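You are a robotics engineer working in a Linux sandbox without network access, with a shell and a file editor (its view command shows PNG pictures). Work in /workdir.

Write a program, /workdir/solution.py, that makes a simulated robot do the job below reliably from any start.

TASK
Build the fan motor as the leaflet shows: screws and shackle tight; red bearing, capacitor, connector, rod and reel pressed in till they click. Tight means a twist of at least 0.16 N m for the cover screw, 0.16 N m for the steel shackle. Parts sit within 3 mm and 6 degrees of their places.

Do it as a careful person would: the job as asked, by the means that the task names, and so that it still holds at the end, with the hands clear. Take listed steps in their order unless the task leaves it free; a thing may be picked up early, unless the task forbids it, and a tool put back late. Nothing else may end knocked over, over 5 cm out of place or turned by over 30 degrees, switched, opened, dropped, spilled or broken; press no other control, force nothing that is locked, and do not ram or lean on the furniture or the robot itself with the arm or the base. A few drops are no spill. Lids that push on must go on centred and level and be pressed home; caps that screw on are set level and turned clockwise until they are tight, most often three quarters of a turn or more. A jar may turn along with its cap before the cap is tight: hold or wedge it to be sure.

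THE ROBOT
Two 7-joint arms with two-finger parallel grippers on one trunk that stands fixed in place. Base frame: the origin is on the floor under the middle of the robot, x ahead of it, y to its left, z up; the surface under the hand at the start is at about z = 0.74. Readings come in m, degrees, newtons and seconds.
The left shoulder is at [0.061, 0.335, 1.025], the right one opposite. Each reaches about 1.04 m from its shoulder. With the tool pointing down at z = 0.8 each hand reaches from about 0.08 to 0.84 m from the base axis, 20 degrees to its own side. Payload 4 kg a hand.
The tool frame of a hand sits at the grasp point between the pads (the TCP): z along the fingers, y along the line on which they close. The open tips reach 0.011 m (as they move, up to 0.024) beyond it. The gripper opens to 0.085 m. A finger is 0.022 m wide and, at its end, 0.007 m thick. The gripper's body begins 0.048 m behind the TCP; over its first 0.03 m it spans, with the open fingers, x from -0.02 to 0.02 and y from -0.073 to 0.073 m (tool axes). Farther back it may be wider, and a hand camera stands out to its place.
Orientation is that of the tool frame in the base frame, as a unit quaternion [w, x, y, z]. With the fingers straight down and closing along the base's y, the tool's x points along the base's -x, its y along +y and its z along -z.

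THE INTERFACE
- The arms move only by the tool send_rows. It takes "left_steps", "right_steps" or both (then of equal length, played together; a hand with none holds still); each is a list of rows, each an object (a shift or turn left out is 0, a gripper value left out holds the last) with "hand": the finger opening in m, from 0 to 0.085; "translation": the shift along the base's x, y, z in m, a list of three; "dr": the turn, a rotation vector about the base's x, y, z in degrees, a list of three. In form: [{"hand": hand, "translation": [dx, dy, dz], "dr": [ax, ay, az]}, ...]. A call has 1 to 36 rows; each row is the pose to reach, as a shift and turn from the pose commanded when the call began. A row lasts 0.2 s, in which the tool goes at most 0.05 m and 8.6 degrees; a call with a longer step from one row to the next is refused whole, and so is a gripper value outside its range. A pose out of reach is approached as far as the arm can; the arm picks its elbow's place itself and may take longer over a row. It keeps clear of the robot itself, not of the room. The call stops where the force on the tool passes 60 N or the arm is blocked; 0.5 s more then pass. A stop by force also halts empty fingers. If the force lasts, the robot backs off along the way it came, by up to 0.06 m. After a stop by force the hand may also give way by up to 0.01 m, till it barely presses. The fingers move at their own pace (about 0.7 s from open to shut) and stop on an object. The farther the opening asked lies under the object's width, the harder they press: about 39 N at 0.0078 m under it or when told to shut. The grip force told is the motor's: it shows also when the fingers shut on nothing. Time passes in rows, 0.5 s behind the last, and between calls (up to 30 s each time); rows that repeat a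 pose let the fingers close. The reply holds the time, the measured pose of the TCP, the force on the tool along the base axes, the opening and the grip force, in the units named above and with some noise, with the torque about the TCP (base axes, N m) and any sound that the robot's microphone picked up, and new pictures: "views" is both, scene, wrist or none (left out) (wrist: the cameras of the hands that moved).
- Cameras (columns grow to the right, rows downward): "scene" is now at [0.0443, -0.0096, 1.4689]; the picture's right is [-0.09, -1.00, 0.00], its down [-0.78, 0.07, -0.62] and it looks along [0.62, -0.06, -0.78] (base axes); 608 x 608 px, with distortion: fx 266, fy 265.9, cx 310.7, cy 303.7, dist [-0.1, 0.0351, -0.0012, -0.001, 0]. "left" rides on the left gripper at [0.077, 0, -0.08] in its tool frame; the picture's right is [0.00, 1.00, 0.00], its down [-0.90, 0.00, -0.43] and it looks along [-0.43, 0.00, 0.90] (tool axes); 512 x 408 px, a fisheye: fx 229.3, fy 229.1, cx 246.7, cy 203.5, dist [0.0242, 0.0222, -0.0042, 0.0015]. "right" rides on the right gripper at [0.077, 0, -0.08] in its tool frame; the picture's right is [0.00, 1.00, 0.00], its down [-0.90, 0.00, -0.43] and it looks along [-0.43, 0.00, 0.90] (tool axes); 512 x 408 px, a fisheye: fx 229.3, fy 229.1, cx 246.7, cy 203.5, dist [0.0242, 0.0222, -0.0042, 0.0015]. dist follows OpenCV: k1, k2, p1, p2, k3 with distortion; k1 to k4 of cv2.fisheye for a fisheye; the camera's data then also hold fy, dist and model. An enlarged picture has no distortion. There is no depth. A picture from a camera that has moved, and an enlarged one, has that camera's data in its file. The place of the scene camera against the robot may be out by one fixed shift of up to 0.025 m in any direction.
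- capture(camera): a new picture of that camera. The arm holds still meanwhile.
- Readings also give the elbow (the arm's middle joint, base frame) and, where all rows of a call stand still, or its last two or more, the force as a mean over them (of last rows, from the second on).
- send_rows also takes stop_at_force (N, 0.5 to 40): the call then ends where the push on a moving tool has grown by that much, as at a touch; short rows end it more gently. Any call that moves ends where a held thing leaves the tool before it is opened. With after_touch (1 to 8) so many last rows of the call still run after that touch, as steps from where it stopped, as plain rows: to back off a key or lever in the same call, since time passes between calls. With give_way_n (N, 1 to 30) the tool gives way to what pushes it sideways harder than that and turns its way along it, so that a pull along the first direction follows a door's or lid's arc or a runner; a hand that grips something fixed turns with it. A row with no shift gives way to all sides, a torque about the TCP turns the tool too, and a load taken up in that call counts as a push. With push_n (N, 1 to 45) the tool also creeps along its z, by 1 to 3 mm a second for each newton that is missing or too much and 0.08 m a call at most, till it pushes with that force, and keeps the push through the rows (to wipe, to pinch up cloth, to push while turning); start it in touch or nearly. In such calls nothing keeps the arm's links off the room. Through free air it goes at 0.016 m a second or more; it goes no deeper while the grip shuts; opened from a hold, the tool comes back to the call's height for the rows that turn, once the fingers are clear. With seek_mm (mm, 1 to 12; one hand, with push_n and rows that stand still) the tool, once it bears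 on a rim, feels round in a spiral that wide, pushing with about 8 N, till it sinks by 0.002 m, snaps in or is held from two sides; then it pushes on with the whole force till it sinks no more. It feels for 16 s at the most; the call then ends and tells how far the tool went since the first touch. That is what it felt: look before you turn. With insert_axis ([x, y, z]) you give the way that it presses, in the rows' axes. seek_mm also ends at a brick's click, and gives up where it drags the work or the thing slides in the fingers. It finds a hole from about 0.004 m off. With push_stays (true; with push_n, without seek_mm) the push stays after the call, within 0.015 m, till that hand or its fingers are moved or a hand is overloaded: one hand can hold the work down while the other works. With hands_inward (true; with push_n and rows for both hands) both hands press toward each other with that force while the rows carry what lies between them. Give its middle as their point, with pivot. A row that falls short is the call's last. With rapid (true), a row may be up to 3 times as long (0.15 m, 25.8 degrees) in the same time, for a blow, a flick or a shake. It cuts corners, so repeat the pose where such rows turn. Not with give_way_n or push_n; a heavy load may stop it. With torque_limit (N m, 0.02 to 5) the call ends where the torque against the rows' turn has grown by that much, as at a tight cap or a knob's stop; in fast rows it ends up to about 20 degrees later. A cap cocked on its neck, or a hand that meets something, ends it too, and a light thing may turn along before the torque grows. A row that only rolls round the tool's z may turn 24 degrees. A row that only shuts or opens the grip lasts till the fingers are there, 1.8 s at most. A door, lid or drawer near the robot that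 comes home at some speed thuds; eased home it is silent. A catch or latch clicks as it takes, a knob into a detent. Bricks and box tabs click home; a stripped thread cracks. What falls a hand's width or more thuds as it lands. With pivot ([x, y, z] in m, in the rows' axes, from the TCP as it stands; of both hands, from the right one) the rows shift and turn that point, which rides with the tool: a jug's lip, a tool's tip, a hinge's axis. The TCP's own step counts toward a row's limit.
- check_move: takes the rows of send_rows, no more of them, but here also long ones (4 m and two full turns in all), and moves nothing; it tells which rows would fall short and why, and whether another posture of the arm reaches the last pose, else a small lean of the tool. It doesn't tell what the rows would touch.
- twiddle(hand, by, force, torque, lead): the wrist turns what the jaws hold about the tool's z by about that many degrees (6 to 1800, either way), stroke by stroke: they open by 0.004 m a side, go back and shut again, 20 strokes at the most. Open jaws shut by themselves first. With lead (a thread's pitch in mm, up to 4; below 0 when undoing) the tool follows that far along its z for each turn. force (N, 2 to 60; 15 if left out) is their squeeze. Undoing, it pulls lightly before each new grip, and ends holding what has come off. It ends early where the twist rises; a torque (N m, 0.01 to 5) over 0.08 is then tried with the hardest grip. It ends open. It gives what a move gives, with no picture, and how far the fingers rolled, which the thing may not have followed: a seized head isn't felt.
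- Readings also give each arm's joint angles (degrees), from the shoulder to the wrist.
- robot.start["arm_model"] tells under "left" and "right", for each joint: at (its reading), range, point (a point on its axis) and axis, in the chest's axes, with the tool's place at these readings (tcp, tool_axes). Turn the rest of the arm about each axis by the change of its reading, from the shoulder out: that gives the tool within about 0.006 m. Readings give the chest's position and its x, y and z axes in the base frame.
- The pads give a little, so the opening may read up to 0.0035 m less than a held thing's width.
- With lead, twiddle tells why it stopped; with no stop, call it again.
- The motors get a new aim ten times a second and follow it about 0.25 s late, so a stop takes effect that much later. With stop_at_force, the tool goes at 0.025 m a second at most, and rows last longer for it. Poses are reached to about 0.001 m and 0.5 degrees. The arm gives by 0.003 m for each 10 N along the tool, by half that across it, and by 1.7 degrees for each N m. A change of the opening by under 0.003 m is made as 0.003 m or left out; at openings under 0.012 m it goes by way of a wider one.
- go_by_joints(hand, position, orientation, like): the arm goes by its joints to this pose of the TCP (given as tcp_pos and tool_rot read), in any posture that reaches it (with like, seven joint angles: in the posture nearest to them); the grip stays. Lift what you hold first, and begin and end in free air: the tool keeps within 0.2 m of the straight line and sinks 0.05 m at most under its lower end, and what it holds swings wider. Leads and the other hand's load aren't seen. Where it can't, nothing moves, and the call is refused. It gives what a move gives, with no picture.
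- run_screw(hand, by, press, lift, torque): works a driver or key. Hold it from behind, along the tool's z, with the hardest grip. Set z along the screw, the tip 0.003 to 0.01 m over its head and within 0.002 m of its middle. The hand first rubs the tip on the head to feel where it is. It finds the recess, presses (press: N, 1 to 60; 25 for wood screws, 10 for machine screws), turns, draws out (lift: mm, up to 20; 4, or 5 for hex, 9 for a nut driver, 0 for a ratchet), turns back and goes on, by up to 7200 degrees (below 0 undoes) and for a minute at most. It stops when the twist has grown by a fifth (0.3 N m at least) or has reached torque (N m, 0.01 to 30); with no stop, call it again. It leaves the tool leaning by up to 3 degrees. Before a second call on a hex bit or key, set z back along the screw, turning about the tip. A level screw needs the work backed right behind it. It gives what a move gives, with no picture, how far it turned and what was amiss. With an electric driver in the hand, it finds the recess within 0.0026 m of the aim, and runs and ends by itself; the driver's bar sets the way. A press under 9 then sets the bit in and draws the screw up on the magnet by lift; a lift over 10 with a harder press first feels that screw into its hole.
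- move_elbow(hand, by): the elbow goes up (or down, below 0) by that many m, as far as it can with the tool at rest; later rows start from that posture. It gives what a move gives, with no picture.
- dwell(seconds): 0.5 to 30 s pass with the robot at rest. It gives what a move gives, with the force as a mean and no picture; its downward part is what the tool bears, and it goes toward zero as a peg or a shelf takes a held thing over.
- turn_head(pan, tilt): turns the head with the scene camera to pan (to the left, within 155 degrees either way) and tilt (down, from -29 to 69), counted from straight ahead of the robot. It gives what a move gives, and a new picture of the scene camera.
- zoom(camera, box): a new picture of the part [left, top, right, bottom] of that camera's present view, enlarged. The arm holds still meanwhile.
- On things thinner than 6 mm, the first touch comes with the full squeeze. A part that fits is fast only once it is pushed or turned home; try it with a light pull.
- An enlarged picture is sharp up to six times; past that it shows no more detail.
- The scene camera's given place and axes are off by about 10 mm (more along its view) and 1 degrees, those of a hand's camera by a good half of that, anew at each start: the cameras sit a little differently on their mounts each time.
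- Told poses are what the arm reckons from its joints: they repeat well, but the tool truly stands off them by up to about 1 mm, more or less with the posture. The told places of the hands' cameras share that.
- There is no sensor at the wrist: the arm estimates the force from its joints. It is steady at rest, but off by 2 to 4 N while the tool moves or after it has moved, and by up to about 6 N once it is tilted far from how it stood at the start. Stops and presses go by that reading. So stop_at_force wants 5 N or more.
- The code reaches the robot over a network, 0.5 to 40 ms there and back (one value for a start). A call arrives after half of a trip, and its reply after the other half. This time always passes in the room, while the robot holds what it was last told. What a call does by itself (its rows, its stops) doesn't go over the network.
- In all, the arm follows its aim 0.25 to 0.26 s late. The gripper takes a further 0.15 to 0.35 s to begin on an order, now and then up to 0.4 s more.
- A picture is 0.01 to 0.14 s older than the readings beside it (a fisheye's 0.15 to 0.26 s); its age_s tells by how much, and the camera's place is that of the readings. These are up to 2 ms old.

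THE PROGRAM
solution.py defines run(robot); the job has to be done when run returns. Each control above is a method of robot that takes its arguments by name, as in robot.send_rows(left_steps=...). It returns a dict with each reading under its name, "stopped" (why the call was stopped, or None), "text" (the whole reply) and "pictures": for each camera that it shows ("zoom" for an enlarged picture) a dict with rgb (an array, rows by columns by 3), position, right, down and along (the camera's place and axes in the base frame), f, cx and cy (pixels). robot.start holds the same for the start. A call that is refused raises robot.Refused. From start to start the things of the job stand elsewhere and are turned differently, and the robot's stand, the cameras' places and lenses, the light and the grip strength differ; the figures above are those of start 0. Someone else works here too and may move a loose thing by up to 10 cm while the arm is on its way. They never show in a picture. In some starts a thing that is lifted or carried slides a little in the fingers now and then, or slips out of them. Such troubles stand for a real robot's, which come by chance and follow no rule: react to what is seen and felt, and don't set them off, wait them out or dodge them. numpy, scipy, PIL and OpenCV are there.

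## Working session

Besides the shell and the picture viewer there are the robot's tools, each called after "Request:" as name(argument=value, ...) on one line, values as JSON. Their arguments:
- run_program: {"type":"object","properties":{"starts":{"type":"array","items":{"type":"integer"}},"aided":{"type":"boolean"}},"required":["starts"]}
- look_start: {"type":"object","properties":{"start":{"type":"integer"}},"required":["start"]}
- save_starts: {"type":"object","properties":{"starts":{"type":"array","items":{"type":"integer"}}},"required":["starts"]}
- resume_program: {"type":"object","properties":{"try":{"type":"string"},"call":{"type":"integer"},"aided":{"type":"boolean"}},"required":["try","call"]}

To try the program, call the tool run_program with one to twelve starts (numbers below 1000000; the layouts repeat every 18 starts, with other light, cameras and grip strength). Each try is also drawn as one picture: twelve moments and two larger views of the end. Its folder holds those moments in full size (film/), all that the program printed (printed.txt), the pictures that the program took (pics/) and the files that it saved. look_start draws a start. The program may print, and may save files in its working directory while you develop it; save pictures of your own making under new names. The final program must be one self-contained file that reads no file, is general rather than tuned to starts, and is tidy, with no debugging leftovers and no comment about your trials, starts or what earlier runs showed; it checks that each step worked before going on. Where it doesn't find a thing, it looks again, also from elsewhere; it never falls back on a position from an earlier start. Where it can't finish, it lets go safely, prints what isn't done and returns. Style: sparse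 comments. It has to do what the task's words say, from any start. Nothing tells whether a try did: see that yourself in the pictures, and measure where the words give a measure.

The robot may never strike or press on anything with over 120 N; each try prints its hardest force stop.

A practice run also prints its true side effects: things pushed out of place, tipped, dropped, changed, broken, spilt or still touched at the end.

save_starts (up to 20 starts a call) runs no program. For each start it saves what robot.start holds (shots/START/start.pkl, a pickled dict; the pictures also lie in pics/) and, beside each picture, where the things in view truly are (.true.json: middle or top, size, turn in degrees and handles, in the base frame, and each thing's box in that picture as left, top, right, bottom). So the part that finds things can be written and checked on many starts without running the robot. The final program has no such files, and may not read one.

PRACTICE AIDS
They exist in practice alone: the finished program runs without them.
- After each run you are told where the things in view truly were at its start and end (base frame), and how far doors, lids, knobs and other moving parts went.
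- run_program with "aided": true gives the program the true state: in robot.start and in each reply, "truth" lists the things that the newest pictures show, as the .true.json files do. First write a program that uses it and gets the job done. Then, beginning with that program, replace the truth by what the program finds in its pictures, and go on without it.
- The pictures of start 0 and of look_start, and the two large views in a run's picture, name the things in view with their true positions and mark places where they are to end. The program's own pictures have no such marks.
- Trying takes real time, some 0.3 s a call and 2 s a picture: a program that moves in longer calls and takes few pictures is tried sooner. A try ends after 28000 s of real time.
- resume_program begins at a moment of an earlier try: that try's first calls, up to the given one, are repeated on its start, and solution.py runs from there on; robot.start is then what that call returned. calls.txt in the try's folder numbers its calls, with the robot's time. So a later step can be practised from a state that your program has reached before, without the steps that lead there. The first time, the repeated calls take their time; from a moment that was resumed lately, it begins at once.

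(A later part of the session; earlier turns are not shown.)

```bash
cd /workdir && cat src/c_vision.py; cat dev/devlog.py
```

```text
# ---------------------------------------------------------------- pictures and model fitting

NO_TRIANGLES = np.zeros((0, 3, 3))
COLOURS = {  # ranges of View.tones
    "wood": ((0.33, 0.52), (-0.26, -0.02), (-0.5, 1.2)),
    "grey": ((0.09, 0.32), (-0.02, 0.26), (-1.5, 2)),
    "white": ((0.08, 0.3), (0.02, 0.24), (0.45, 2)),
    "black": ((0.11, 0.32), (0.02, 0.26), (-2, -0.12)),
    "cream": ((0.17, 0.34), (-0.26, -0.02), (0.4, 2)),
    "brass": ((0.12, 0.5), (-0.9, -0.29), (-0.7, 2)),
    "yellow": ((0.2, 0.6), (-2.5, -0.5), (-0.2, 2)),
    "green": ((-1.2, -0.2), (-0.7, -0.14), (-0.5, 2)),
    "blue": ((-0.7, 0.05), (0.35, 1.2), (-0.6, 2)),
    "red": ((0.85, 1.8), (-0.2, 0.3), (-0.6, 1)),
    "brown": ((0.46, 0.85), (-0.07, 0.2), (-1.5, 0.4)),
    "dark brown": ((0.36, 0.75), (-0.3, 0.12), (-1.8, -0.45)),
    "orange": ((0.53, 0.95), (-0.45, -0.06), (0.1, 1.3)),
    "copper": ((0.6, 1.6), (-1.5, -0.3), (-1, 1.5)),
}


class View:
    """An enlarged picture. Its camera is the told pose followed by the mount's correction."""

    def __init__(self, picture, mount=Pose(), hand=NO_TRIANGLES, tint=0):
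        axes = np.array([picture[k] for k in ("right", "down", "along")], float).T
        self.told = Pose(np.array(picture["position"]) * 1000, Rotation.from_matrix(axes).as_matrix())
        self.camera = self.told @ mount
        self.f, self.centre = picture["f"], np.array([picture["cx"], picture["cy"]])
        self.rgb = np.asarray(picture["rgb"])
        self.hand, self.blockers, self.tint = hand, hand, tint
        self.size = np.array(self.rgb.shape[1::-1])
        self.slopes = {}
        self.votes = None

    def project(self, points):
        local = (points - self.camera.p) @ self.camera.R
        return local[..., :2] / np.maximum(local[..., 2:], 1) * self.f + self.centre

    def ray(self, pixels):
        pixels = (np.asarray(pixels, float) - self.centre) / self.f
        return np.concatenate([pixels, np.ones_like(pixels[..., :1])], -1) @ self.camera.R.T

    def on_plane(self, pixels, z):
        ray = self.ray(pixels)
        return self.camera.p + ray * (z - self.camera.p[2]) / ray[..., 2:]

    def scale(self, point):
        """Pixels per millimetre at a point."""
        return self.f / ((point - self.camera.p) @ self.camera.R[:, 2])

    def sees(self, points, margin=3):
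        pixels = self.project(points)
        seen = ((pixels > margin) & (pixels < self.size - 1 - margin)).all(1)
        return seen & ~hidden(points, self.camera.p, self.blockers)

    def around(self, point, radius, others=()):
        """The piece of the picture round a point, in which the other triangles also hide things."""
        piece, middle = copy.copy(self), self.project(point)
        half = radius * self.scale(point) * np.hypot(1, (middle - self.centre) / self.f)
        low = np.clip(middle - half, 0, self.size - 16).astype(int)
        high = np.clip(middle + half, low + 16, self.size).astype(int)
        piece.rgb, piece.slopes = self.rgb[low[1]:high[1], low[0]:high[0]], {}
        piece.centre, piece.size = self.centre - low, high - low
        triangles = np.concatenate([self.blockers, *others])
        pixels = piece.project(triangles)
        facing = np.einsum("ij,ij->i", normals_of(triangles), triangles[:, 0] - self.camera.p) < 0
        piece.blockers = triangles[facing & (pixels.max(1) > 0).all(1) & (pixels.min(1) < piece.size).all(1)]
        return piece

    def covered(self, triangles, zoom=1):
        facing = np.einsum("ij,ij->i", normals_of(triangles), triangles[:, 0] - self.camera.p) < 0
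        ahead = ((triangles - self.camera.p) @ self.camera.R[:, 2]).min(1) > 5
        pixels = self.project(triangles[facing & ahead])
        pixels = pixels[(pixels.max(1) > 0).all(1) & (pixels.min(1) < self.size).all(1)]
        return paint((pixels + 0.5) * zoom - 0.5, np.rint(self.size * zoom).astype(int)) >= 0

    def tones(self):
        """Red and blue against green, and brightness: as logarithms, counted from the board's own."""
        red, green, blue = np.log(cv2.GaussianBlur(self.rgb, (0, 0), 0.8).astype(np.float32) + 4).transpose(2, 0, 1)
        return np.dstack([red - green, blue - green, green]) - self.tint

    def mask(self, *colours):
        tones = self.tones()
        ranges = [np.transpose(COLOURS[colour]) for colour in colours]
        mask = np.any([((tones > low) & (tones < high)).all(2) for low, high in ranges], 0)
        return cv2.morphologyEx(mask.astype(np.uint8), cv2.MORPH_OPEN, np.ones((3, 3), np.uint8)) > 0

    def sample(self, layer, points):
        return cv2.remap(layer.astype(np.float32), self.project(points).astype(np.float32), None, cv2.INTER_LINEAR)

    def slope(self, blur):
        """Colour gradients along columns and rows, in units of the picture's grain."""
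        if blur not in self.slopes:
            tone = cv2.GaussianBlur(np.log(self.rgb.astype(np.float32) + 25), (0, 0), blur)
            both = [cv2.Sobel(tone, cv2.CV_32F, k, 1 - k) for k in (1, 0)]
            grain = np.median(np.sqrt((both[0][::3, ::3] ** 2 + both[1][::3, ::3] ** 2).sum(2)))
            self.slopes[blur] = [g / max(grain, 0.04 / blur) for g in both]
        return self.slopes[blur]

    def edges(self, shape, pose):
        """The visible edge points of a shape: their indices, places, pixels and normals in the picture."""
        shown = shape.outline(pose.inv()(self.camera.p))
        shown = shown[self.sees(pose(shape.points[shown]))]
        points = pose(shape.points[shown])
        pixels = self.project(points)
        along = self.project(points + shape.tangents[shown] @ pose.R.T) - pixels
        weights = np.linalg.norm(along, axis=1) * shape.lengths[shown] / self.scale(pose.p)
        return shown, points, pixels, unit(along)[:, ::-1] * [1, -1], weights

    def contrast(self, pixels, normals, offsets, blur):
        """The gradient across each edge, less that along it, at offsets along its normal."""
        at = (pixels[:, None] + offsets[:, None] * normals[:, None]).astype(np.float32)
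        gx, gy = (cv2.remap(g, at, None, cv2.INTER_CUBIC) for g in self.slope(blur))
        nx, ny = normals[:, 0, None, None], normals[:, 1, None, None]
        across, along = (np.linalg.norm(g, axis=2) for g in (gx * nx + gy * ny, gy * nx - gx * ny))
        return np.maximum(across - 1.5 * along, 0), across


def edge_maps(view, zoom):
    """For eight directions, how near each pixel of the shrunk picture is to an edge across that direction."""
    gx, gy = view.slope(1.0 if zoom > 0.4 else 2.0)
    xx, xy, yy = (gx * gx).sum(2), (gx * gy).sum(2), (gy * gy).sum(2)
    grid = np.mgrid[:view.size[1], :view.size[0]].astype(np.float32)
    maps = []
    for a in np.radians(np.arange(8) * 22.5):
        c, s = float(np.cos(a)), float(np.sin(a))
        power = np.maximum(c * c * xx + 2 * c * s * xy + s * s * yy, 0)
        across, along = np.sqrt(power), np.sqrt(np.maximum(xx + yy - power, 0))
        ahead, behind = (cv2.remap(across, grid[1] + k * c, grid[0] + k * s, cv2.INTER_LINEAR) for k in (1, -1))
        clean = np.maximum(across - along, 0) ** 2 * (across >= np.maximum(ahead, behind))
        ridge = cv2.dilate(clean / (clean + 25), np.ones((2 * int(0.9 / zoom) + 1,) * 2, np.uint8))
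        maps.append(cv2.GaussianBlur(cv2.resize(ridge, None, fx=zoom, fy=zoom, interpolation=cv2.INTER_AREA), (0, 0), 0.9))
    maps = np.array(maps)
    return maps - np.array([cv2.blur(m, (15, 15)) for m in maps]) * 0.5


def sweep(view, shape, poses, span, cell):
    """Slides each pose by up to span over the picture. Returns the best places with their scores, best first."""
    scale = view.scale(poses[0](shape.middle))
    zoom = min(1.0, 1 / (cell * scale))
    steps = int(np.ceil(span * scale * zoom))
    maps = np.pad(edge_maps(view, zoom), ((0, 0), (steps, steps + 1), (steps, steps + 1)))
    if view.votes is not None:
        votes = np.pad(cv2.resize(view.votes, None, fx=zoom, fy=zoom, interpolation=cv2.INTER_AREA), steps)
        votes /= shape.area * (scale * zoom) ** 2 / 2
    found = []
    for pose in poses:
        _, _, pixels, normals, weights = view.edges(shape, pose)
        if weights.sum() < shape.radius:
            continue
        every = len(weights) // 200 + 1
        channels = np.round(np.degrees(np.arctan2(normals[:, 1], normals[:, 0])) / 22.5).astype(int) % 8
        cells = np.round((pixels + 0.5) * zoom - 0.5).astype(int)
        score = sum(w * maps[k, v:v + 2 * steps + 1, u:u + 2 * steps + 1]
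                    for w, k, (u, v) in zip(weights[::every], channels[::every], cells[::every]))
        score = score / (0.5 * weights[::every].sum() + 5 * shape.radius / every)
        if view.votes is not None:
            score += cv2.matchTemplate(votes, view.covered(pose(shape.triangles), zoom).astype(np.float32), cv2.TM_CCORR)
        shift = (np.array(np.unravel_index(score.argmax(), score.shape))[::-1] - steps) / zoom
        middle = pose(shape.middle)
        found.append((score.max(), pose + (view.on_plane(view.project(middle) + shift, middle[2]) - middle)))
    return sorted(found, key=lambda f: -f[0])


def match_edges(view, shape, pose, reach):
    """For each visible edge point: the offset (mm) of the likeliest picture edge, its weight and its Jacobian."""
    shown, points, pixels, normals, weights = view.edges(shape, pose)
    if len(shown) < 3:
        return shown[:0], np.zeros(0), np.zeros(0), np.zeros((0, 3)), np.zeros((0, 3))
    scale = view.scale(pose(shape.middle))
    span = max(reach * scale, 2.0)
    step = max(0.5, span / 16)
    offsets = np.arange(-np.ceil(span / step) - 1, np.ceil(span / step) + 2) * step
    clean, across = view.contrast(pixels, normals, offsets, 1.0 if step < 1 else 2.0)
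    middle = across[:, 1:-1]
    peaks = (middle >= across[:, :-2]) & (middle > across[:, 2:])
    strength = peaks * clean[:, 1:-1] ** 2 / (clean[:, 1:-1] ** 2 + 25)
    k = np.argmax(strength * np.exp(-(offsets[1:-1] / span) ** 2), axis=1)
    rows = np.arange(len(k))
    a, b, c = (across[rows, k + j] for j in range(3))
    found = offsets[k + 1] + step * np.clip((a - c) / (2 * np.minimum(a - 2 * b + c, -1e-6)), -1, 1)
    local = (points - view.camera.p) @ view.camera.R
    pull = np.c_[normals, -np.einsum("ij,ij->i", normals, local[:, :2] / local[:, 2:])] * view.f / local[:, 2:]
    return shown, found / scale, weights * strength[rows, k], pull @ view.camera.R.T / scale, points


def support(views, shape, pose, slack=0.3):
    """How much of a shape's visible edges the pictures show; about 1 for a plain match."""
    got = total = 0.0
    for view in views:
        _, offsets, weights, _, _ = match_edges(view, shape, pose, slack)
        limit = max(slack, 1.2 / view.scale(pose.p))
        got += weights @ np.exp(-(offsets / limit) ** 2)
        total += 0.3 * view.edges(shape, pose)[4].sum() + 5 * shape.radius
    return got / max(total, 1e-6)


def refine(views, shape, pose, reach, firm, axes=np.eye(3), rounds=6, prior=None, pivot=None):
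    """Fits a pose to the edges. firm holds the prior's weight for turns about and shifts along the axes."""
    prior, pivot = prior or pose, shape.middle if pivot is None else pivot
    units, both = np.repeat([shape.radius ** 2, 1], 3), np.kron(np.eye(2), axes)
    firm, damping = both @ np.diag(firm * units) @ both.T, np.diag(0.05 * units)
    for window in np.geomspace(reach, min(reach, 0.4), rounds):
        middle = pose(pivot)
        found = [match_edges(view, shape, pose, window) for view in views]
        offsets, weights, pulls, points = (np.concatenate([f[k] for f in found]) for k in range(1, 5))
        jacobian = np.c_[np.cross(points - middle, pulls), pulls]
        drift = np.r_[np.radians(rotvec(pose.R @ prior.R.T)), middle - prior(pivot)]
        step = np.zeros(6)
        for width in (0.7, 0.45, 0.3):
            w = weights / (1 + ((offsets - jacobian @ step) / (width * window)) ** 2) ** 2
            step = np.linalg.solve(jacobian.T * w @ jacobian + firm + damping, jacobian.T * w @ offsets - firm @ drift)
        pose = pose.turned(Rotation.from_rotvec(step[:3]).as_matrix(), middle) + step[3:]
    return pose


def calibrate(views, shape, pose):
    """Fits the mount of a hand's camera along with the pose of a level thing that all views show."""
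    mount = Pose()
    for window in (24, 9, 3, 2, 1.5, 1, 0.7, 0.5, 0.4, 0.4):
        if window == 2:
            pose = max((pose.turned(turn(Z, a), pose.p) for a in range(-12, 13, 2)),
                       key=lambda q: support(views[:3], shape, q, 1.0))
        rows, offsets, weights = [], [], []
        for view in views:
            _, found, weight, pulls, points = match_edges(view, shape, pose, window)
            if window > 5:
                depths = [pose + unit(pose.p - view.camera.p) * d for d in np.linspace(-window, window, 11)]
                found = pulls @ (sweep(view, shape, depths, window, window / 12)[0][1].p - pose.p)
            rows.append(np.c_[np.cross(points - pose.p, pulls)[:, 2], pulls,
                              -np.cross(points - view.camera.p, pulls) @ view.camera.R, -pulls @ view.camera.R])
            offsets.append(found)
            weights.append(weight)
        jacobian, offsets, weights = map(np.concatenate, (rows, offsets, weights))
        damping = np.diag([1e8 if window > 2 else 1e3, 0.1, 0.1, 0.1, 1e3, 1e3, 1e8 if window > 2 else 1e3, 0.1, 0.1, 0.1])
        step = np.zeros(10)
        for width in (1, 0.6, 0.4):
            w = weights / (1 + ((offsets - jacobian @ step) / (width * window)) ** 2) ** 2
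            step = np.linalg.solve(jacobian.T * w @ jacobian + damping, jacobian.T * w @ offsets)
        pose = pose.turned(turn(Z, np.degrees(step[0])), pose.p) + step[1:4]
        mount = mount @ Pose(step[7:], Rotation.from_rotvec(step[4:7]).as_matrix())
        for view in views:
            view.camera = view.told @ mount
    return pose, mount
import pickle, time, traceback, os
_T0=time.time(); _STATE={'t':0,'n':0,'calls':0,'truth':[]}
np.set_printoptions(precision=1,suppress=True,linewidth=250)
_NAMES={'green connector':'connector','steel shackle':'shackle','top motor cover':'cover','rotor ring':'ring','white bracket':'bracket','cross screwdriver':'driver','yellow capacitor':'capacitor','short down rod':'rod','brown canopy':'canopy','copper stator':'stator','blue bearing':'blue bearing','cover screw':'screw','red bearing':'red bearing','brass spacer':'spacer','rubber reel':'reel'}
def log(*a):
    with open('log.txt','a') as f: print(f"{_STATE['t']:.0f}s c{_STATE['calls']} k{_STATE['n']}",*[f'{x:.2f}' if isinstance(x,(float,np.floating)) else x for x in a],file=f)
def log_call(arm,name,arguments,reply):
    _STATE['t']=reply.get('t',_STATE['t']); _STATE['calls']+=1
    T=reply.get('truth')
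    if T:
        T=T if isinstance(T,list) else T.get('things',[]); names={t['name'] for t in T}
        old=[t for t in _STATE['truth'] if t['name'] not in names or t['name']=='cover screw' and all(norm(np.array(t['centre'])-u['centre'])>.012 for u in T if u['name']==t['name'])]
        _STATE['truth']=list(T)+old[:30]
    for l in reply['text'].splitlines():
        if l.startswith('heard'): log('   ',l)
    if name=='check_move' and 'every row is in reach' not in reply['text']: log('    check',arm.side,reply['text'][:200].replace('\n',' '))
    if reply.get('stopped') and not {'stop_at_force','torque_limit','seek_mm'}&set(arguments): log('    STOP',reply['stopped'])
def told(job,name,pose=None,host=None):
    pose=pose or job.places.get(name)
    if pose is None: return ('none',)
    S=SHAPES[name]; c=pose((S.low+S.high)/2); T=[t for t in _STATE['truth'] if _NAMES.get(t['name'])==name.rstrip(' 123')]
    out=[c,'t%.0f'%pose.tilt]
    if T:
        t=min(T,key=lambda t:norm(np.array(t['centre'])*1000-c)); out+=['err',c-np.array(t['centre'])*1000,'T t%s y%s z%.0f'%(t['tilt'],t['yaw'],t['foot_top_z'][0]*1000)]
    return out
def _plain(x):
    if isinstance(x,Pose): return ('P',x.p,x.R)
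    if isinstance(x,dict): return {k:_plain(v) for k,v in x.items()}
    if isinstance(x,(list,tuple)): return [_plain(v) for v in x]
    return x
def keep(tag,view,items,**k):
    _STATE['n']+=1
    d=dict(tag=tag,jpg=cv2.imencode('.png',view.rgb)[1],camera=view.camera,f=view.f,centre=view.centre,tint=view.tint,hand=view.hand.astype(np.float32),blockers=view.blockers.astype(np.float32),items=items,**k)
    pickle.dump(_plain(d),open(f"k{_STATE['n']:03d}.pkl",'wb'))
def checkpoint(job,what):
    d=dict(places=job.places,floor=job.bench.backdrop,table=(job.bench.table.corner,),board0=job.bench.table.heights[600,850],
        job={k:v for k,v in vars(job).items() if k not in('arms','bench','finder','places','views')},state=_STATE,
        arms=[{k:(tuple(v) if k=='load' and v else {a:(np.zeros(b.shape[:2]+(0,)) if a=='rgb' else b) for a,b in v.items()} if k=='lens' else v) for k,v in vars(a).items() if k not in('robot','readings')} for a in job.arms],
        readings={k:v for k,v in job.arms[0].readings.items() if k.startswith(('left','right'))})
    pickle.dump(_plain(d),open(f"s{_STATE['calls']:04d}.pkl",'wb')); log('==',what)
_log_call=log_call
def log_call(arm,name,arguments,reply):
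    _log_call(arm,name,arguments,reply)
    if name not in('zoom','check_move','capture'):
        with open('trace.txt','a') as f: print(_STATE['calls'],name[:5],arm.side[0],arm.pose.p.round(1),(arm.pose.R[:,2]*10).round(),(arm.read('elbow')*1000).round(),arm.read('joint angles').round(),arm.read('wrist_force'),round(arm.width,1),file=f)
```

```bash
cd /workdir && grep -n "tightening" runs/032_start0/log.txt; awk '/== tightening/{f=1} f' runs/032_start0/log.txt | cut -c1-230 | head -120
```

```text
341:1145s c835 k168 == tightening the screws
523:2184s c1554 k222 TROUBLE tightening the screws send_rows was refused: row 1 steps farther than a row can; nothing moved
528:2196s c1564 k223 == tightening the screws
574:2539s c1754 k241 TROUBLE tightening the screws send_rows was refused: row 1 steps farther than a row can; nothing moved
579:2549s c1764 k242 == tightening the screws
585:2564s c1779 k248 TROUBLE tightening the screws no grasp takes the driver to its place
1145s c835 k168 == tightening the screws
1152s c841 k168   likeness 0.59 0
1152s c841 k168 study driver True [ 337.9 -364.   764.9] t87
1161s c847 k170   recheck driver 0.47 [ 0.6 -0.7  0. ]
1168s c852 k171   grip driver 28.80 28.40 [ 337.9 -343.6  785.2] [-0.   0.1 -1. ] [ 338.  -364.7  764.9] t87
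1168s c853 k171   held [-14.8  -1.3  19.2] [-14.7  -1.3  19.2] 87.02 0.11
1184s c866 k172   handover [-0.   0.8 -0.7] 0.20
1185s c868 k173   handover [ 0.5  0.2 -0.2] 0.26
1193s c872 k174   taken 29.30 [ 1.9 -1.9  3.2] [-3.4 -1.5 -1.2]
1211s c885 k174   tip [ -3.7  -0.9 179.4] 1.34 0.14
1211s c886 k176   motor [ 0.6 -0.9  0.3] -0.15 0.88
1211s c887 k177   host screw 1 [-0.4 -0.2 -0. ] 0.82 0.40
1219s c891 k178   on head [ 1.1  0.6 -0.1] 131.00 [ 0.1 -0.4  4.3]
1232s c898 k178   stroke [-1.4  0.6 -3.7] [-1.7  0.3  2.8] -0.04 -133.60 None [ 479.1 -164.   787.2] t0 err [1.1 0.  1.2] T t0 y99.0 z778
1244s c901 k178   stroke [-1.4  0.7 -4.1] [-2.4 -0.3  5. ] -0.03 -140.10 None [ 479.1 -164.   787.2] t0 err [1.1 0.  2.2] T t0 y-173.0 z777
1257s c904 k178   stroke [-1.4  0.6 -4.8] [-1.9 -0.2  5.7] 0.03 -140.60 None [ 479.1 -164.   787.2] t0 err [1.1 0.  3.2] T t0 y-83.0 z776
1274s c907 k178   stroke [-1.3  0.8 -5.2] [-0.5 -0.6  0.3] 0.04 -124.70 stopped in row 12 (left hand): the torque grew by the amount [ 479.1 -164.   787.2] t0 err [1.1 0.  3.2] T t0 y21.0 z776
1276s c910 k178     twist 0.04 [-0.6 -0.4  0.1] -124.70 [ 482.3 -163.8  969.4]
1280s c914 k178     twist -0.02 [ 0.  -0.4 -0.7] -131.50 [ 482.2 -164.3  969.3]
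1284s c918 k178     twist 0.02 [ 0.3 -0.3 -0.5] -137.80 [ 482.1 -164.5  969.2]
1288s c922 k178     twist -0.02 [-1.4 -0.8 -0.4] -144.70 [ 482.3 -164.9  969.2]
1292s c926 k178     twist 0.06 [-0.1 -1.1 -1. ] -151.10 [ 482.3 -165.3  969.3]
1296s c930 k178     twist 0.09 [-0.2 -0.6 -0.3] -157.90 [ 481.8 -165.9  969.3]
1300s c934 k178     twist -0.02 [-0.7 -0.9 -0.7] -164.30 [ 481.5 -166.3  969.3]
1320s c944 k178   driven False 7.85
1322s c947 k178   tip [ -2.7   0.3 179.7] 0.96 0.15
1322s c948 k180   motor [-0.1  0.  -0.3] -0.11 0.84
1322s c949 k181   host screw 1 [-0.3 -0.4  0. ] 0.71 0.47
1331s c954 k182   on head [-0.6  0.7 -0.2] 133.40 [ 1.  -2.   0.7]
1348s c963 k182   stroke [ 0.   0.8 -1.8] [-1.1 -1.2  4.9] -0.01 -130.30 None [ 478.5 -164.4  782.7] t0 err [ 0.5 -0.4 -0.3] T t0 y112.0 z775
1360s c966 k182   stroke [ 0.3  0.6 -2.5] [-0.3 -0.4  5.7] -0.12 -129.50 None [ 478.5 -164.4  782.7] t0 err [ 0.5 -0.4 -0.3] T t0 y-160.0 z775
1373s c969 k182   stroke [ 0.2  0.4 -2.9] [-0.9 -0.6  4.7] -0.12 -129.10 None [ 478.5 -164.4  782.7] t0 err [0.5 0.6 0.7] T t0 y-71.0 z774
1386s c972 k182   stroke [ 0.1  0.6 -3.7] [-0.6  0.6  5.4] 0.04 -128.70 None [ 478.5 -164.4  782.7] t0 err [0.5 0.6 1.7] T t0 y19.0 z773
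1398s c975 k182   stroke [ 0.   0.4 -4. ] [0.  0.4 4.7] 0.21 -127.70 None [ 478.5 -164.4  782.7] t0 err [0.5 0.6 1.7] T t0 y119.0 z773
1406s c978 k182   stroke [-0.8  0.6 -4.1] [-0.6 -2.1 -0.8] -0.01 121.60 stopped in row 2 (left hand): the torque grew by the amount  [ 478.5 -164.4  782.7] t0 err [0.5 0.6 1.7] T t0 y99.0 z773
1409s c981 k182     twist -0.01 [-0.6 -2.  -1.3] 121.50 [ 478.3 -167.   966.3]
1413s c985 k182     twist 0.06 [-1.6 -2.   0. ] 114.80 [ 478.2 -167.   966.3]
1417s c989 k182     twist 0.06 [-0.7 -0.5 -0.1] 108.20 [ 478.  -167.   966.3]
1421s c993 k182     twist 0.20 [-1.1 -0.5  0.6] 101.40 [ 477.8 -166.9  966.1]
1425s c997 k182     twist 0.09 [-1.1  0.  -0.4] 94.40 [ 477.3 -166.6  966.1]
1429s c1001 k182     twist 0.06 [-1.4 -1.5 -1.1] 87.40 [ 477.1 -166.3  966.3]
1433s c1005 k182     twist 0.05 [-1.1 -1.  -0.5] 80.60 [ 476.9 -166.4  966.3]
1436s c1008 k182   driven False 4.79
1441s c1012 k182   tip [ -2.1   0.2 179.7] 0.89 0.14
1441s c1013 k184   motor [ 0.4 -0.  -0.1] -0.52 0.87
1441s c1014 k185   host screw 1 [-0.2 -0.5 -0. ] 0.19 0.48
1451s c1019 k186   on head [-0.8  0.3 -2.1] 132.90 [-1.5  0.5  2.9]
1464s c1028 k186   stroke [-0.7  0.3 -2.1] [-0.5 -0.5  1.6] 0.01 106.60 stopped in row 2 (left hand): the torque grew by the amount  [ 478.1 -165.3  781.8] t0 err [ 1.1 -0.3  0.8] T t0 y59.0 z773
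1467s c1031 k186     twist 0.02 [-0.2 -1.1  1.7] 106.40 [ 476.4 -167.2  967.4]
1471s c1035 k186     twist -0.08 [-0.7 -1.5 -0.3] 98.70 [ 476.1 -167.1  967.2]
1475s c1039 k186     twist -0.07 [-0.3 -1.2  0. ] 92.10 [ 475.9 -167.1  966.9]
1479s c1043 k186     twist -0.03 [-0.7  0.1 -0.6] 83.90 [ 475.5 -166.4  967. ]
1483s c1047 k186     twist -0.03 [-2.8 -1.1  0.6] 77.30 [ 474.4 -166.6  967.2]
1487s c1051 k186     twist -0.04 [-2.4 -1.5  1.4] 70.60 [ 475.  -165.8  968. ]
1491s c1055 k186     twist 0.07 [-2.6 -1.7  1.9] 63.70 [ 474.6 -165.8  967.9]
1494s c1058 k186   driven False 6.01
1500s c1063 k186   tip [ -1.6   0.7 179.5] 0.83 0.15
1500s c1064 k188   motor [-0.2  0.4  0. ] -2.11 0.85
1500s c1065 k189   host screw 1 [ 0.2 -0.4 -0. ] -1.92 0.41
1510s c1070 k190   on head [-0.8  0.6 -3.2] 135.40 [-0.9  0.8  1.6]
1521s c1078 k190   stroke [-2.8  1.3 -4. ] [-2.3 -0.2 -1.5] -0.03 82.40 stopped in row 3 (left hand): the torque grew by the amount  [ 475.3 -166.8  782.8] t0 err [ 2.3 -0.8  1.8] T t0 y53.0 z773
1524s c1081 k190     twist -0.03 [-2.6 -0.1 -1.8] 82.40 [ 473.5 -167.1  966.4]
1528s c1085 k190     twist 0.20 [-1.1 -2.1  0. ] 75.20 [ 473.4 -167.5  966.5]
1532s c1089 k190     twist 0.17 [-2.2 -1.4  0.4] 67.20 [ 473.6 -167.2  966.5]
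1536s c1093 k190     twist 0.13 [-3.2 -2.6 -0.7] 59.80 [ 473.1 -166.7  966.6]
1540s c1097 k190     twist 0.31 [-3.  -1.3  0.1] 53.30 [ 473.2 -167.   966.5]
1542s c1099 k190   driven True 5.05
1551s c1105 k190   tip [  1.    1.3 179.3] 0.70 0.13
1551s c1106 k192   motor [-0.1  1.6  0.2] -3.69 1.05
1551s c1107 k193   host screw 2 [-0.5 -0.3 -0. ] -5.62 0.46
1561s c1112 k194   on head [0.4 0.5 0.5] 127.30 [-1.4  0.7  1.3]
1578s c1121 k194   stroke [-1.8  0.5  0.1] [-1.6 -0.4 -0.4] 0.19 -23.00 stopped in row 8 (left hand): the torque grew by the amount  [485.4 -20.3 787. ] t0 err [ 0.4 -0.3  1. ] T t0 y-177.0 z778
1581s c1124 k194     twist 0.20 [-1.7 -0.4 -0.1] -23.00 [484.7 -21.6 974.3]
1585s c1128 k194     twist 0.01 [ 0.  -0.4 -1. ] -29.20 [484.6 -21.8 974.4]
1589s c1132 k194     twist 0.16 [-0.5 -0.2 -0.6] -36.80 [484.8 -21.6 974.1]
1593s c1136 k194     twist 0.07 [-1.3 -1.1  0.5] -42.90 [484.8 -21.6 973.6]
1597s c1140 k194     twist 0.09 [-1.  -1.6  0. ] -50.40 [483.9 -21.1 973.7]
1600s c1144 k194     twist 0.09 [-0.7  0.8  0.1] -57.50 [484.1 -21.2 974.2]
1604s c1148 k194     twist 0.00 [ 0.3 -0.9  0.1] -64.40 [484.2 -20.4 973.7]
1622s c1158 k194     off [ 0.   1.4 -6.5]
1623s c1160 k194     off [ 0.   2.3 -6.5]
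1623s c1160 k194   driven False 13.16
1625s c1163 k194   tip [  2.    1.2 179.1] 1.09 0.13
1625s c1164 k196   motor [-0.2 -0.1  0.1] -0.02 1.07
1625s c1165 k197   host screw 2 [-0.2 -0.   0. ] -5.64 0.65
1632s c1169 k198   on head [ 0.7 -1.7 -2.9] 134.60 [ 0.6 -1.   3.6]
1644s c1176 k198   stroke [-1.6  2.1 -4.1] [-2.2 -0.4 -0.7] 0.12 0.60 stopped in row 7 (left hand): the torque grew by the amount  [485.  -20.4 787.7] t0 err [-0.  -0.4  2.7] T t0 y84.0 z777
1647s c1179 k198     twist 0.11 [-1.9 -0.3 -0.4] 0.60 [486.4 -20.6 970.8]
1651s c1183 k198     twist 0.19 [-1.7  0.  -1. ] -5.50 [486.2 -20.7 970.8]
1655s c1187 k198     twist 0.09 [-1.4 -0.2  1.3] -11.70 [486.1 -20.9 970.8]
1659s c1191 k198     twist 0.01 [-0.7 -0.7 -0.2] -18.00 [486.2 -20.8 971.1]
1663s c1195 k198     twist 0.12 [-0.9  0.2 -0.7] -23.90 [486.1 -21.2 971.1]
1667s c1199 k198     twist -0.03 [-1.6 -0.3 -1. ] -30.10 [485.9 -21.5 971. ]
1671s c1203 k198     twist 0.06 [-0.5  0.  -0.4] -36.20 [485.8 -21.6 971. ]
1674s c1206 k198   driven False 9.59
1686s c1214 k198   tip [  2.9   1.3 179.1] 1.33 0.14
1686s c1215 k200   motor [ 0.3 -0.1 -0.1] -0.22 1.07
1686s c1216 k201   host screw 2 [-0.  -0.1  0. ] -5.86 0.69
1696s c1221 k202   on head [-0.6 -1.9 -2.7] 131.00 [-1.1  0.5  4.3]
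1708s c1228 k202   stroke [ 2.9  0.5 -4. ] [0.5 0.  4.5] 0.03 -130.10 None [485.6 -20.8 787.4] t0 err [0.6 0.2 2.4] T t0 y-159.0 z777
1720s c1231 k202   stroke [ 2.7  0.7 -4.7] [-0.7  1.1  6.3] 0.10 -139.40 None [485.6 -20.8 787.4] t0 err [-0.4  0.2  3.4] T t0 y-70.0 z776
1732s c1234 k202   stroke [ 2.8  0.2 -5.3] [-1.8  1.1  6. ] 0.04 -140.10 None [485.6 -20.8 787.4] t0 err [-0.4  0.2  3.4] T t0 y20.0 z776
1745s c1237 k202   stroke [ 2.7  0.  -5.7] [-0.7  2.1  5.3] -0.06 -139.90 None [485.6 -20.8 787.4] t0 err [-0.4  0.2  4.4] T t0 y110.0 z775
1756s c1240 k202   stroke [ 2.4 -0.2 -6.7] [-0.5 -0.3  5.7] -0.02 -139.80 None [485.6 -20.8 787.4] t0 err [-0.4  0.2  4.4] T t0 y-159.0 z775
1771s c1243 k202   stroke [ 2.6 -0.1 -7.1] [-1.3  1.   7.1] 0.01 -139.50 None [485.6 -20.8 787.4] t0 err [-0.4  0.2  5.4] T t0 y-70.0 z774
1781s c1246 k202   stroke [-1.4  0.4 -7.2] [-0.4  0.5 -0.6] 0.09 46.80 stopped in row 4 (left hand): the torque grew by the amount  [485.6 -20.8 787.4] t0 err [-0.4  0.2  5.4] T t0 y-134.0 z774
1784s c1249 k202     twist 0.09 [-0.4  0.3 -0.8] 46.80 [488.4 -19.5 967.3]
1788s c1253 k202     twist -0.02 [-1.5  0.1 -0.6] 40.40 [488.3 -19.6 967.3]
1792s c1257 k202     twist 0.09 [-0.5  0.2  0.4] 33.90 [489.  -19.9 967.4]
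1796s c1261 k202     twist 0.01 [-1.2 -0.6 -0.5] 28.00 [488.6 -20.2 967.4]
1800s c1265 k202     twist -0.06 [-1.   0.3  0.6] 21.80 [488.6 -20.9 967.2]
1804s c1269 k202     twist -0.07 [ 0.  -0.1 -1.1] 15.40 [488.5 -21.2 967.2]
1808s c1273 k202     twist 0.07 [-1.4 -1.4  0.1] 9.20 [488.4 -21.4 967.2]
1810s c1276 k202   driven False 6.29
1821s c1282 k202   tip [  3.    1.1 183.7] 2.15 0.14
1821s c1283 k204   motor [0.  0.  0.1] -0.71 1.07
1821s c1284 k205   host screw 2 [ 0.1 -0.   0. ] -6.56 0.61
1826s c1287 k206   on head [ 1.  -0.2 -5.4] 128.70 [-0.5 -0.7  0. ]
1841s c1294 k206   stroke [ 1.4  0.3 -8.8] [-0.3 -0.8  2.3] -0.06 -133.40 None [486.5 -21.5 784. ] t0 err [ 0.5 -0.5  3. ] T t0 y-69.0 z773
1852s c1297 k206   stroke [-0.6  1.9 -9.1] [ 0.4 -1.2  0.1] 0.12 -17.50 stopped in row 7 (left hand): the torque grew by the amount  [486.5 -21.5 784. ] t0 err [0.5 0.5 3. ] T t0 y162.0 z773
```

```bash
cd /workdir && grep -l run_screw runs/*/calls.txt | head -20; ls runs | tr '\n' ' '; ls runs/032_start0 | grep -v "^k\|^s[0-9]" 
```

```text
runs/012_start3/calls.txt
runs/014_start3/calls.txt
runs/016_start3/calls.txt
002_start0 003_start3 004_start3 005_start3 006_start3 007_start3 008_start3 009_start3 010_start3 011_start3 012_start3 013_start3 014_start3 015_start3 016_start3 017_start3 018_start3 019_start3 020_start3 021_start3 022_start3 023_start3 024_start3 025_start0 025_start1 026_start18 026_start19 027_start20 027_start22 027_start23 027_start24 027_start25 027_start26 027_start27 027_start29 027_start30 027_start31 027_start32 027_start35 028_start3 029_start10 029_start2 029_start3 029_start7 030_start10 031_start10 031_start2 031_start3 031_start7 032_start0 032_start10 032_start14 032_start2 032_start3 032_start4 032_start7 032_start8 calls.txt
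film
film.png
log.txt
pics
printed.txt
solution.py
trace.txt
```

```bash
cd /workdir && awk '/== tightening/{f=1} f' runs/032_start0/log.txt | cut -c1-200 | sed -n '121,250p' | grep -v " twist "
```

```text
1881s c1327 k206   driven False 0.89
1894s c1335 k206   tip [  2.4   0.7 183.3] 2.26 0.14
1894s c1336 k208   motor [-0.2 -0.2 -0.8] -1.92 1.26
1894s c1337 k209   host screw 3 [-0.7  0.1  0. ] -8.48 0.41
1904s c1342 k210   on head [-0.2  0.4 -4.7] 131.00 [-2.2  1.4 -0.3]
1921s c1351 k210   stroke [ 0.6  0.8 -6.5] [-1.5 -0.3  4.3] -0.16 -131.70 None [351.4 -77.1 786.3] t0 err [ 0.4 -0.1  0.3] T t0 y96.0 z778
1932s c1354 k210   stroke [ 0.2 -0.5 -4.4] [-1.3 -1.5  1.2] 0.08 -6.20 stopped in row 6 (left hand): the torque grew by the amount  [351.4 -77.1 786.3] t0 err [ 0.4 -0.1  1.3] T t0 y2.0 z777
1962s c1384 k210   driven False 8.66
1975s c1392 k210   tip [  2.5   0.7 183.3] 2.33 0.14
1975s c1393 k212   motor [ 0.2 -0.1 -0.1] 0.28 1.28
1975s c1394 k213   host screw 3 [-0.1  0.2  0. ] -8.20 0.61
1984s c1399 k214   on head [-0.6  0.7 -5.5] 131.10 [ 0.1  0.5 -0.2]
1997s c1408 k214   stroke [-0.3  1.3 -8. ] [-2.2  0.7 -0.3] -0.09 107.40 stopped in row 2 (left hand): the torque grew by the amount  [351.4 -77.3 787.6] t0 err [ 0.4 -0.3  2.6] T t0 y-20.0 z777
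2027s c1438 k214   driven False 6.36
2035s c1444 k214   tip [  3.2   0.6 183.4] 2.56 0.14
2035s c1445 k216   motor [ 0.3 -0.3 -0.1] -0.01 1.25
2035s c1446 k217   host screw 3 [-0.3  0.2  0. ] -8.21 0.57
2042s c1450 k218   on head [ 0.1  1.2 -4.9] 131.80 [-2.1 -1.3  0.7]
2055s c1457 k218   stroke [ 0.6  0.6 -7.1] [-2.  -0.7  3.8] -0.25 -130.70 None [351.4 -77.4 785.9] t0 err [ 0.4 -0.4  0.9] T t0 y96.0 z777
2064s c1460 k218   stroke [-0.8  1.2 -7.1] [-0.6 -1.7 -0.4] -0.11 11.80 stopped in row 6 (left hand): the torque grew by the amount  [351.4 -77.4 785.9] t0 err [ 0.4 -0.4  0.9] T t0 y-3.0 z777
2094s c1490 k218   driven False 5.84
2107s c1498 k218   tip [  4.    0.3 187.9] 3.69 0.14
2107s c1499 k220   motor [-0.  -0.2 -0.1] 0.00 1.27
2107s c1500 k221   host screw 3 [0.  0.1 0. ] -8.20 0.56
2115s c1504 k222   on head [ 0.2 -0.3 -4.9] 128.60 [-0.4 -1.4 -0.2]
2134s c1513 k222   stroke [ 0.6  0.6 -8.7] [-0.8  0.3  0.1] 0.05 -101.10 stopped in row 11 (left hand): the torque grew by the amount [351.5 -77.5 784.7] t0 err [0.5 0.5 0.7] T t0 y-44.0 z776
2180s c1550 k222   driven False 2.99
2184s c1554 k222 TROUBLE tightening the screws send_rows was refused: row 1 steps farther than a row can; nothing moved
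2186s c1556 k222     check left left hand would fall short: row 1 (row 1: joint 6, 7 at its end (1 is at the shoulder); short by 0.247 m and 0.0 degrees; another posture of the arm reaches the last po
2190s c1559 k222   gauge 0.98 [-0.   0.2 -0.9] [ 0.1  0.  -0.7] 0.22 29.50
2190s c1559 k223   in hand [437.4 178.6 873. ] t21
2193s c1562 k223   put [-0.4 -0.6 -2.5]
2196s c1564 k223 == tightening the screws
2205s c1573 k223   likeness 0.39 0
2205s c1573 k223 study driver True [415.4 182.6 761.7] t83
2217s c1579 k225   recheck driver 0.36 [1.8 6.3 0. ]
2229s c1586 k226   grip driver 27.50 28.40 [412.5 208.3 782.8] [-0.   0.1 -1. ] [416.4 188.8 761.7] t83
2229s c1587 k226   held [-16.3  -0.3  19. ] [-16.3  -0.3  19.4] 83.48 0.06
2246s c1599 k227   handover [-0.9  2.3 -2.3] 0.07
2247s c1601 k228   handover [ 0.3  0.5 -0.5] 0.08
2255s c1605 k229   taken 30.00 [ 1.3 -2.1  1.4] [-2.3 -2.5 -1. ]
2272s c1618 k229   tip [ -1.4   1.8 185.6] 1.17 0.05
2272s c1619 k231   motor [-0.4  0.5  1. ] 0.19 1.05
2272s c1620 k232   host screw 2 [ 0.  -0.1 -0. ] -8.01 0.51
2281s c1625 k233   on head [ 0.   0.8 -5.7] 129.90 [-0.9 -0.6  0.7]
2299s c1634 k233   stroke [ 0.8  0.5 -9.6] [-1.1 -0.8  1.3] 0.21 -131.80 None [488.2 -23.3 782. ] t0 err [ 0.2 -0.3  1. ] T t0 y117.0 z773
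2311s c1637 k233   stroke [  0.1  -0.6 -13.9] [-1.2 -0.8  0.3] 0.11 -140.60 None [488.2 -23.3 782. ] t0 err [ 0.2 -0.3  1. ] T t0 y117.0 z773
2322s c1640 k233   stroke [  1.1   0.1 -17.9] [-0.9 -1.1  0.2] 0.15 -141.60 None [488.2 -23.3 782. ] t0 err [ 0.2 -0.3  1. ] T t0 y117.0 z773
2337s c1643 k233   stroke [  0.7   0.6 -22.1] [-1.5 -0.7 -0.7] 0.10 -141.80 None [488.2 -23.3 782. ] t0 err [ 0.2 -0.3  1. ] T t0 y117.0 z773
2348s c1646 k233   stroke [  2.8  -3.5 -25.3] [-1.7 -0.4 -0.3] 0.14 -47.80 stopped in row 9 (left hand): the torque grew by the amount  [488.2 -23.3 782. ] t0 err [-2.8  5.7  1. ] T t0 y107.0 z773
2360s c1659 k233   driven True -17.16
2373s c1667 k233   tip [ -3.7   2.2 185.3] 1.38 0.06
2373s c1668 k235   motor [-2.7 -0.6 -0.7] 1.81 0.98
2373s c1669 k236   host screw 3 [ 1.7 -0.2 -0. ] -6.20 0.04
2383s c1674 k237   on head [-0.1  1.2 -5.4] 133.80 [-1.2  0.2 -0.8]
2400s c1683 k237   stroke [ -0.4  -0.6 -10.9] [ 0.9 -0.1 -2.6] 0.09 -125.80 None [349.8 -80.9 782.1] t0 err [ -0.2 -11.9  -2.9] T t0 y-50.0 z777
2412s c1686 k237   stroke [ -0.2  -0.3 -15.8] [-0.3  0.1 -1.9] -0.02 -134.50 None [349.8 -80.9 782.1] t0 err [ -0.2 -11.9  -2.9] T t0 y-50.0 z777
2423s c1689 k237   stroke [  0.6  -0.9 -20.3] [-1.   0.3 -2.3] -0.01 -136.70 None [349.8 -80.9 782.1] t0 err [ -0.2 -11.9  -2.9] T t0 y-50.0 z777
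2436s c1692 k237   stroke [  0.3   0.1 -25.2] [-1.8 -0.5 -1.4] 0.02 -136.70 None [349.8 -80.9 782.1] t0 err [ -0.2 -11.9  -2.9] T t0 y-50.0 z777
2448s c1695 k237   stroke [ -1.3  -3.2 -29.3] [-3.2 -1.4 -1.3] 0.04 -136.90 None [349.8 -80.9 782.1] t0 err [ -0.2 -11.9  -2.9] T t0 y-50.0 z777
2461s c1698 k237   stroke [ -1.3  -2.6 -34. ] [-2.1 -2.5 -2.5] 0.16 -137.40 None [349.8 -80.9 782.1] t0 err [ -0.2 -11.9  -2.9] T t0 y-50.0 z777
2472s c1701 k237   stroke [ -0.4  -2.6 -38.6] [-3.5 -3.  -2.3] 0.03 -137.70 None [349.8 -80.9 782.1] t0 err [ -0.2 -11.9  -2.9] T t0 y-50.0 z777
2480s c1704 k237   stroke [ -2.2  -0.2 -44. ] [-2.  -1.8 -1. ] 0.07 84.60 stopped in row 2 (left hand): the torque grew by the amount  [349.8 -80.9 782.1] t0 err [ -0.2 -12.9  -2.9] T t0 y-50.0 z777
2509s c1734 k237   driven False -35.11
2518s c1739 k237   tip [-10.7   0.3 185. ] 4.41 0.08
2518s c1740 k239   motor [0.  0.3 0.1] 0.50 1.00
2518s c1741 k240   host screw 3 [ 1.2  0.1 -0. ] -5.70 0.05
2527s c1746 k241   on head [ 0.2 -0.1 -4.9] 131.80 [-1.3 -0.3 -0.9]
2539s c1754 k241 TROUBLE tightening the screws send_rows was refused: row 1 steps farther than a row can; nothing moved
2540s c1756 k241     check left left hand would fall short: row 1 (row 1: joint 4 at its end (1 is at the shoulder); short by 0.095 m and 0.0 degrees; no clear posture reaches the last pose from here;
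2543s c1759 k241   gauge 1.62 [ 0.2 -0.6 -0.8] [ 0.3  0.1 -3.1] 0.09 29.30
2543s c1759 k242   in hand [436.5 195.6 880.9] t5
2547s c1762 k242   put [ 0.8  0.2 -1.8]
2549s c1764 k242 == tightening the screws
2555s c1770 k242   likeness 0.15 0
2555s c1770 k242 study driver False [436.2 195.  854.4] t5
2559s c1774 k246 sought driver 0 0.36 True 0.61 [488.1  96.1 769.4] t86
2564s c1779 k246   likeness 0.55 0
2564s c1779 k246 study driver True [489.3  95.6 765.9] t86
2564s c1779 k248 TROUBLE tightening the screws no grasp takes the driver to its place
```

```bash
cd /workdir && for r in 012 014 016; do echo "== $r"; grep -n run_screw runs/${r}_start3/calls.txt | cut -c1-260; grep -n -i -B1 -A3 "run_screw\|turned\|amiss" runs/${r}_start3/printed.txt | cut -c1-400 | head -50; done
```

```text
== 012
227:227 375.1 s run_screw
26-   T cross screwdriver [0.345, -0.09, 0.896] -171.0 89 [0.794, 0.999]
27:run [351.1 -90.2 975.9] F [0.  0.2 0.1] T [-0.07 -0.12 -0.13] w 33.2 36.4 the bit has found no recess ['turned: 151.0', 'stopped: the bit has found no recess']
28-100.58312678337097 375.1
29-   T top motor cover [0.427, -0.09, 0.798] -91.0 0 [0.781, 0.816]
30-   T cover screw [0.614, -0.13, 0.755] 41.0 78 [0.748, 0.763]
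== 014
231:231 386.4 s run_screw
233:233 421.9 s run_screw
235:235 446.1 s run_screw
6-   T cross screwdriver [0.343, -0.09, 0.901] -163.0 89 [0.799, 1.003]
7:run [342.9 -83.6 971.7] F [-0.6  0.8 -2.3] T [-0.08 -0.13 -0.17] w 33.2 35.6 None ['turned: 603.0']
8-156.69177150726318 386.4 [ 0.02  0.02 -1.  ] [346.25 -80.62 789.75]
9-   T top motor cover [0.427, -0.09, 0.798] -91.0 0 [0.781, 0.816]
10-   T cover screw [0.614, -0.13, 0.755] 41.0 78 [0.748, 0.763]
--
14-   T lower motor cover [0.427, -0.089, 0.766] -90.0 0 [0.752, 0.781]
15:run [348.7 -80.2 972.2] F [-1.1 -0.6 -2.8] T [ 0.11 -0.23 -0.11] w 32.8 35.8 it turns freely and follows no thread ['turned: 443.0', 'stopped: it turns freely and follows no thread']
16-71.8177387714386 421.9 [-0.    0.03 -1.  ] [348.65 -75.9  790.24]
17-   T top motor cover [0.427, -0.09, 0.798] -91.0 0 [0.781, 0.816]
18-   T cover screw [0.614, -0.13, 0.755] 41.0 78 [0.748, 0.763]
--
22-   T lower motor cover [0.427, -0.089, 0.766] -90.0 0 [0.752, 0.781]
23:run [344.4 -79.1 967.3] F [-1.   0.1 -1.4] T [ 0.08 -0.12 -0.22] w 32.8 35.6 the bit has slid off the head ['turned: 241.0', 'stopped: the bit has slid off the head']
24-35.55748176574707 446.1 [-0.    0.04 -1.  ] [344.71 -73.22 785.39]
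25-   T top motor cover [0.427, -0.09, 0.798] -91.0 0 [0.781, 0.816]
26-   T cover screw [0.614, -0.13, 0.755] 41.0 78 [0.748, 0.763]
== 016
241:241 406.5 s run_screw
243:243 461.5 s run_screw
5-   T cross screwdriver [0.35, -0.094, 0.901] -100.0 87 [0.798, 1.004]
6:run [347.9 -87.9 974.2] F [ 0.8 -0.9 -2.3] T [ 0.07 -0.11 -0.04] w 29.7 36.0 None ['turned: 513.0']
7-107.09902310371399 406.5 [-0.    0.02 -1.  ] [347.17 -86.89 793.9 ]
8-   T cover screw [0.614, -0.13, 0.755] 41.0 78 [0.748, 0.763]
9-   T cover screw [0.35, -0.089, 0.785] -54.0 0 [0.777, 0.793]
10-   T cross screwdriver [0.351, -0.085, 0.896] 30.0 86 [0.793, 0.999]
11:run [347.9 -88.6 972.1] F [-1.  -0.2 -1.3] T [ 0.   -0.15  0.01] w 29.7 36.0 None ['turned: 834.0']
12-87.71891212463379 461.5 [-0.    0.03 -1.  ] [347.01 -85.73 791.82]
13-   T cover screw [0.614, -0.13, 0.755] 41.0 78 [0.748, 0.763]
14-   T cover screw [0.35, -0.089, 0.783] -150.0 0 [0.775, 0.791]
```

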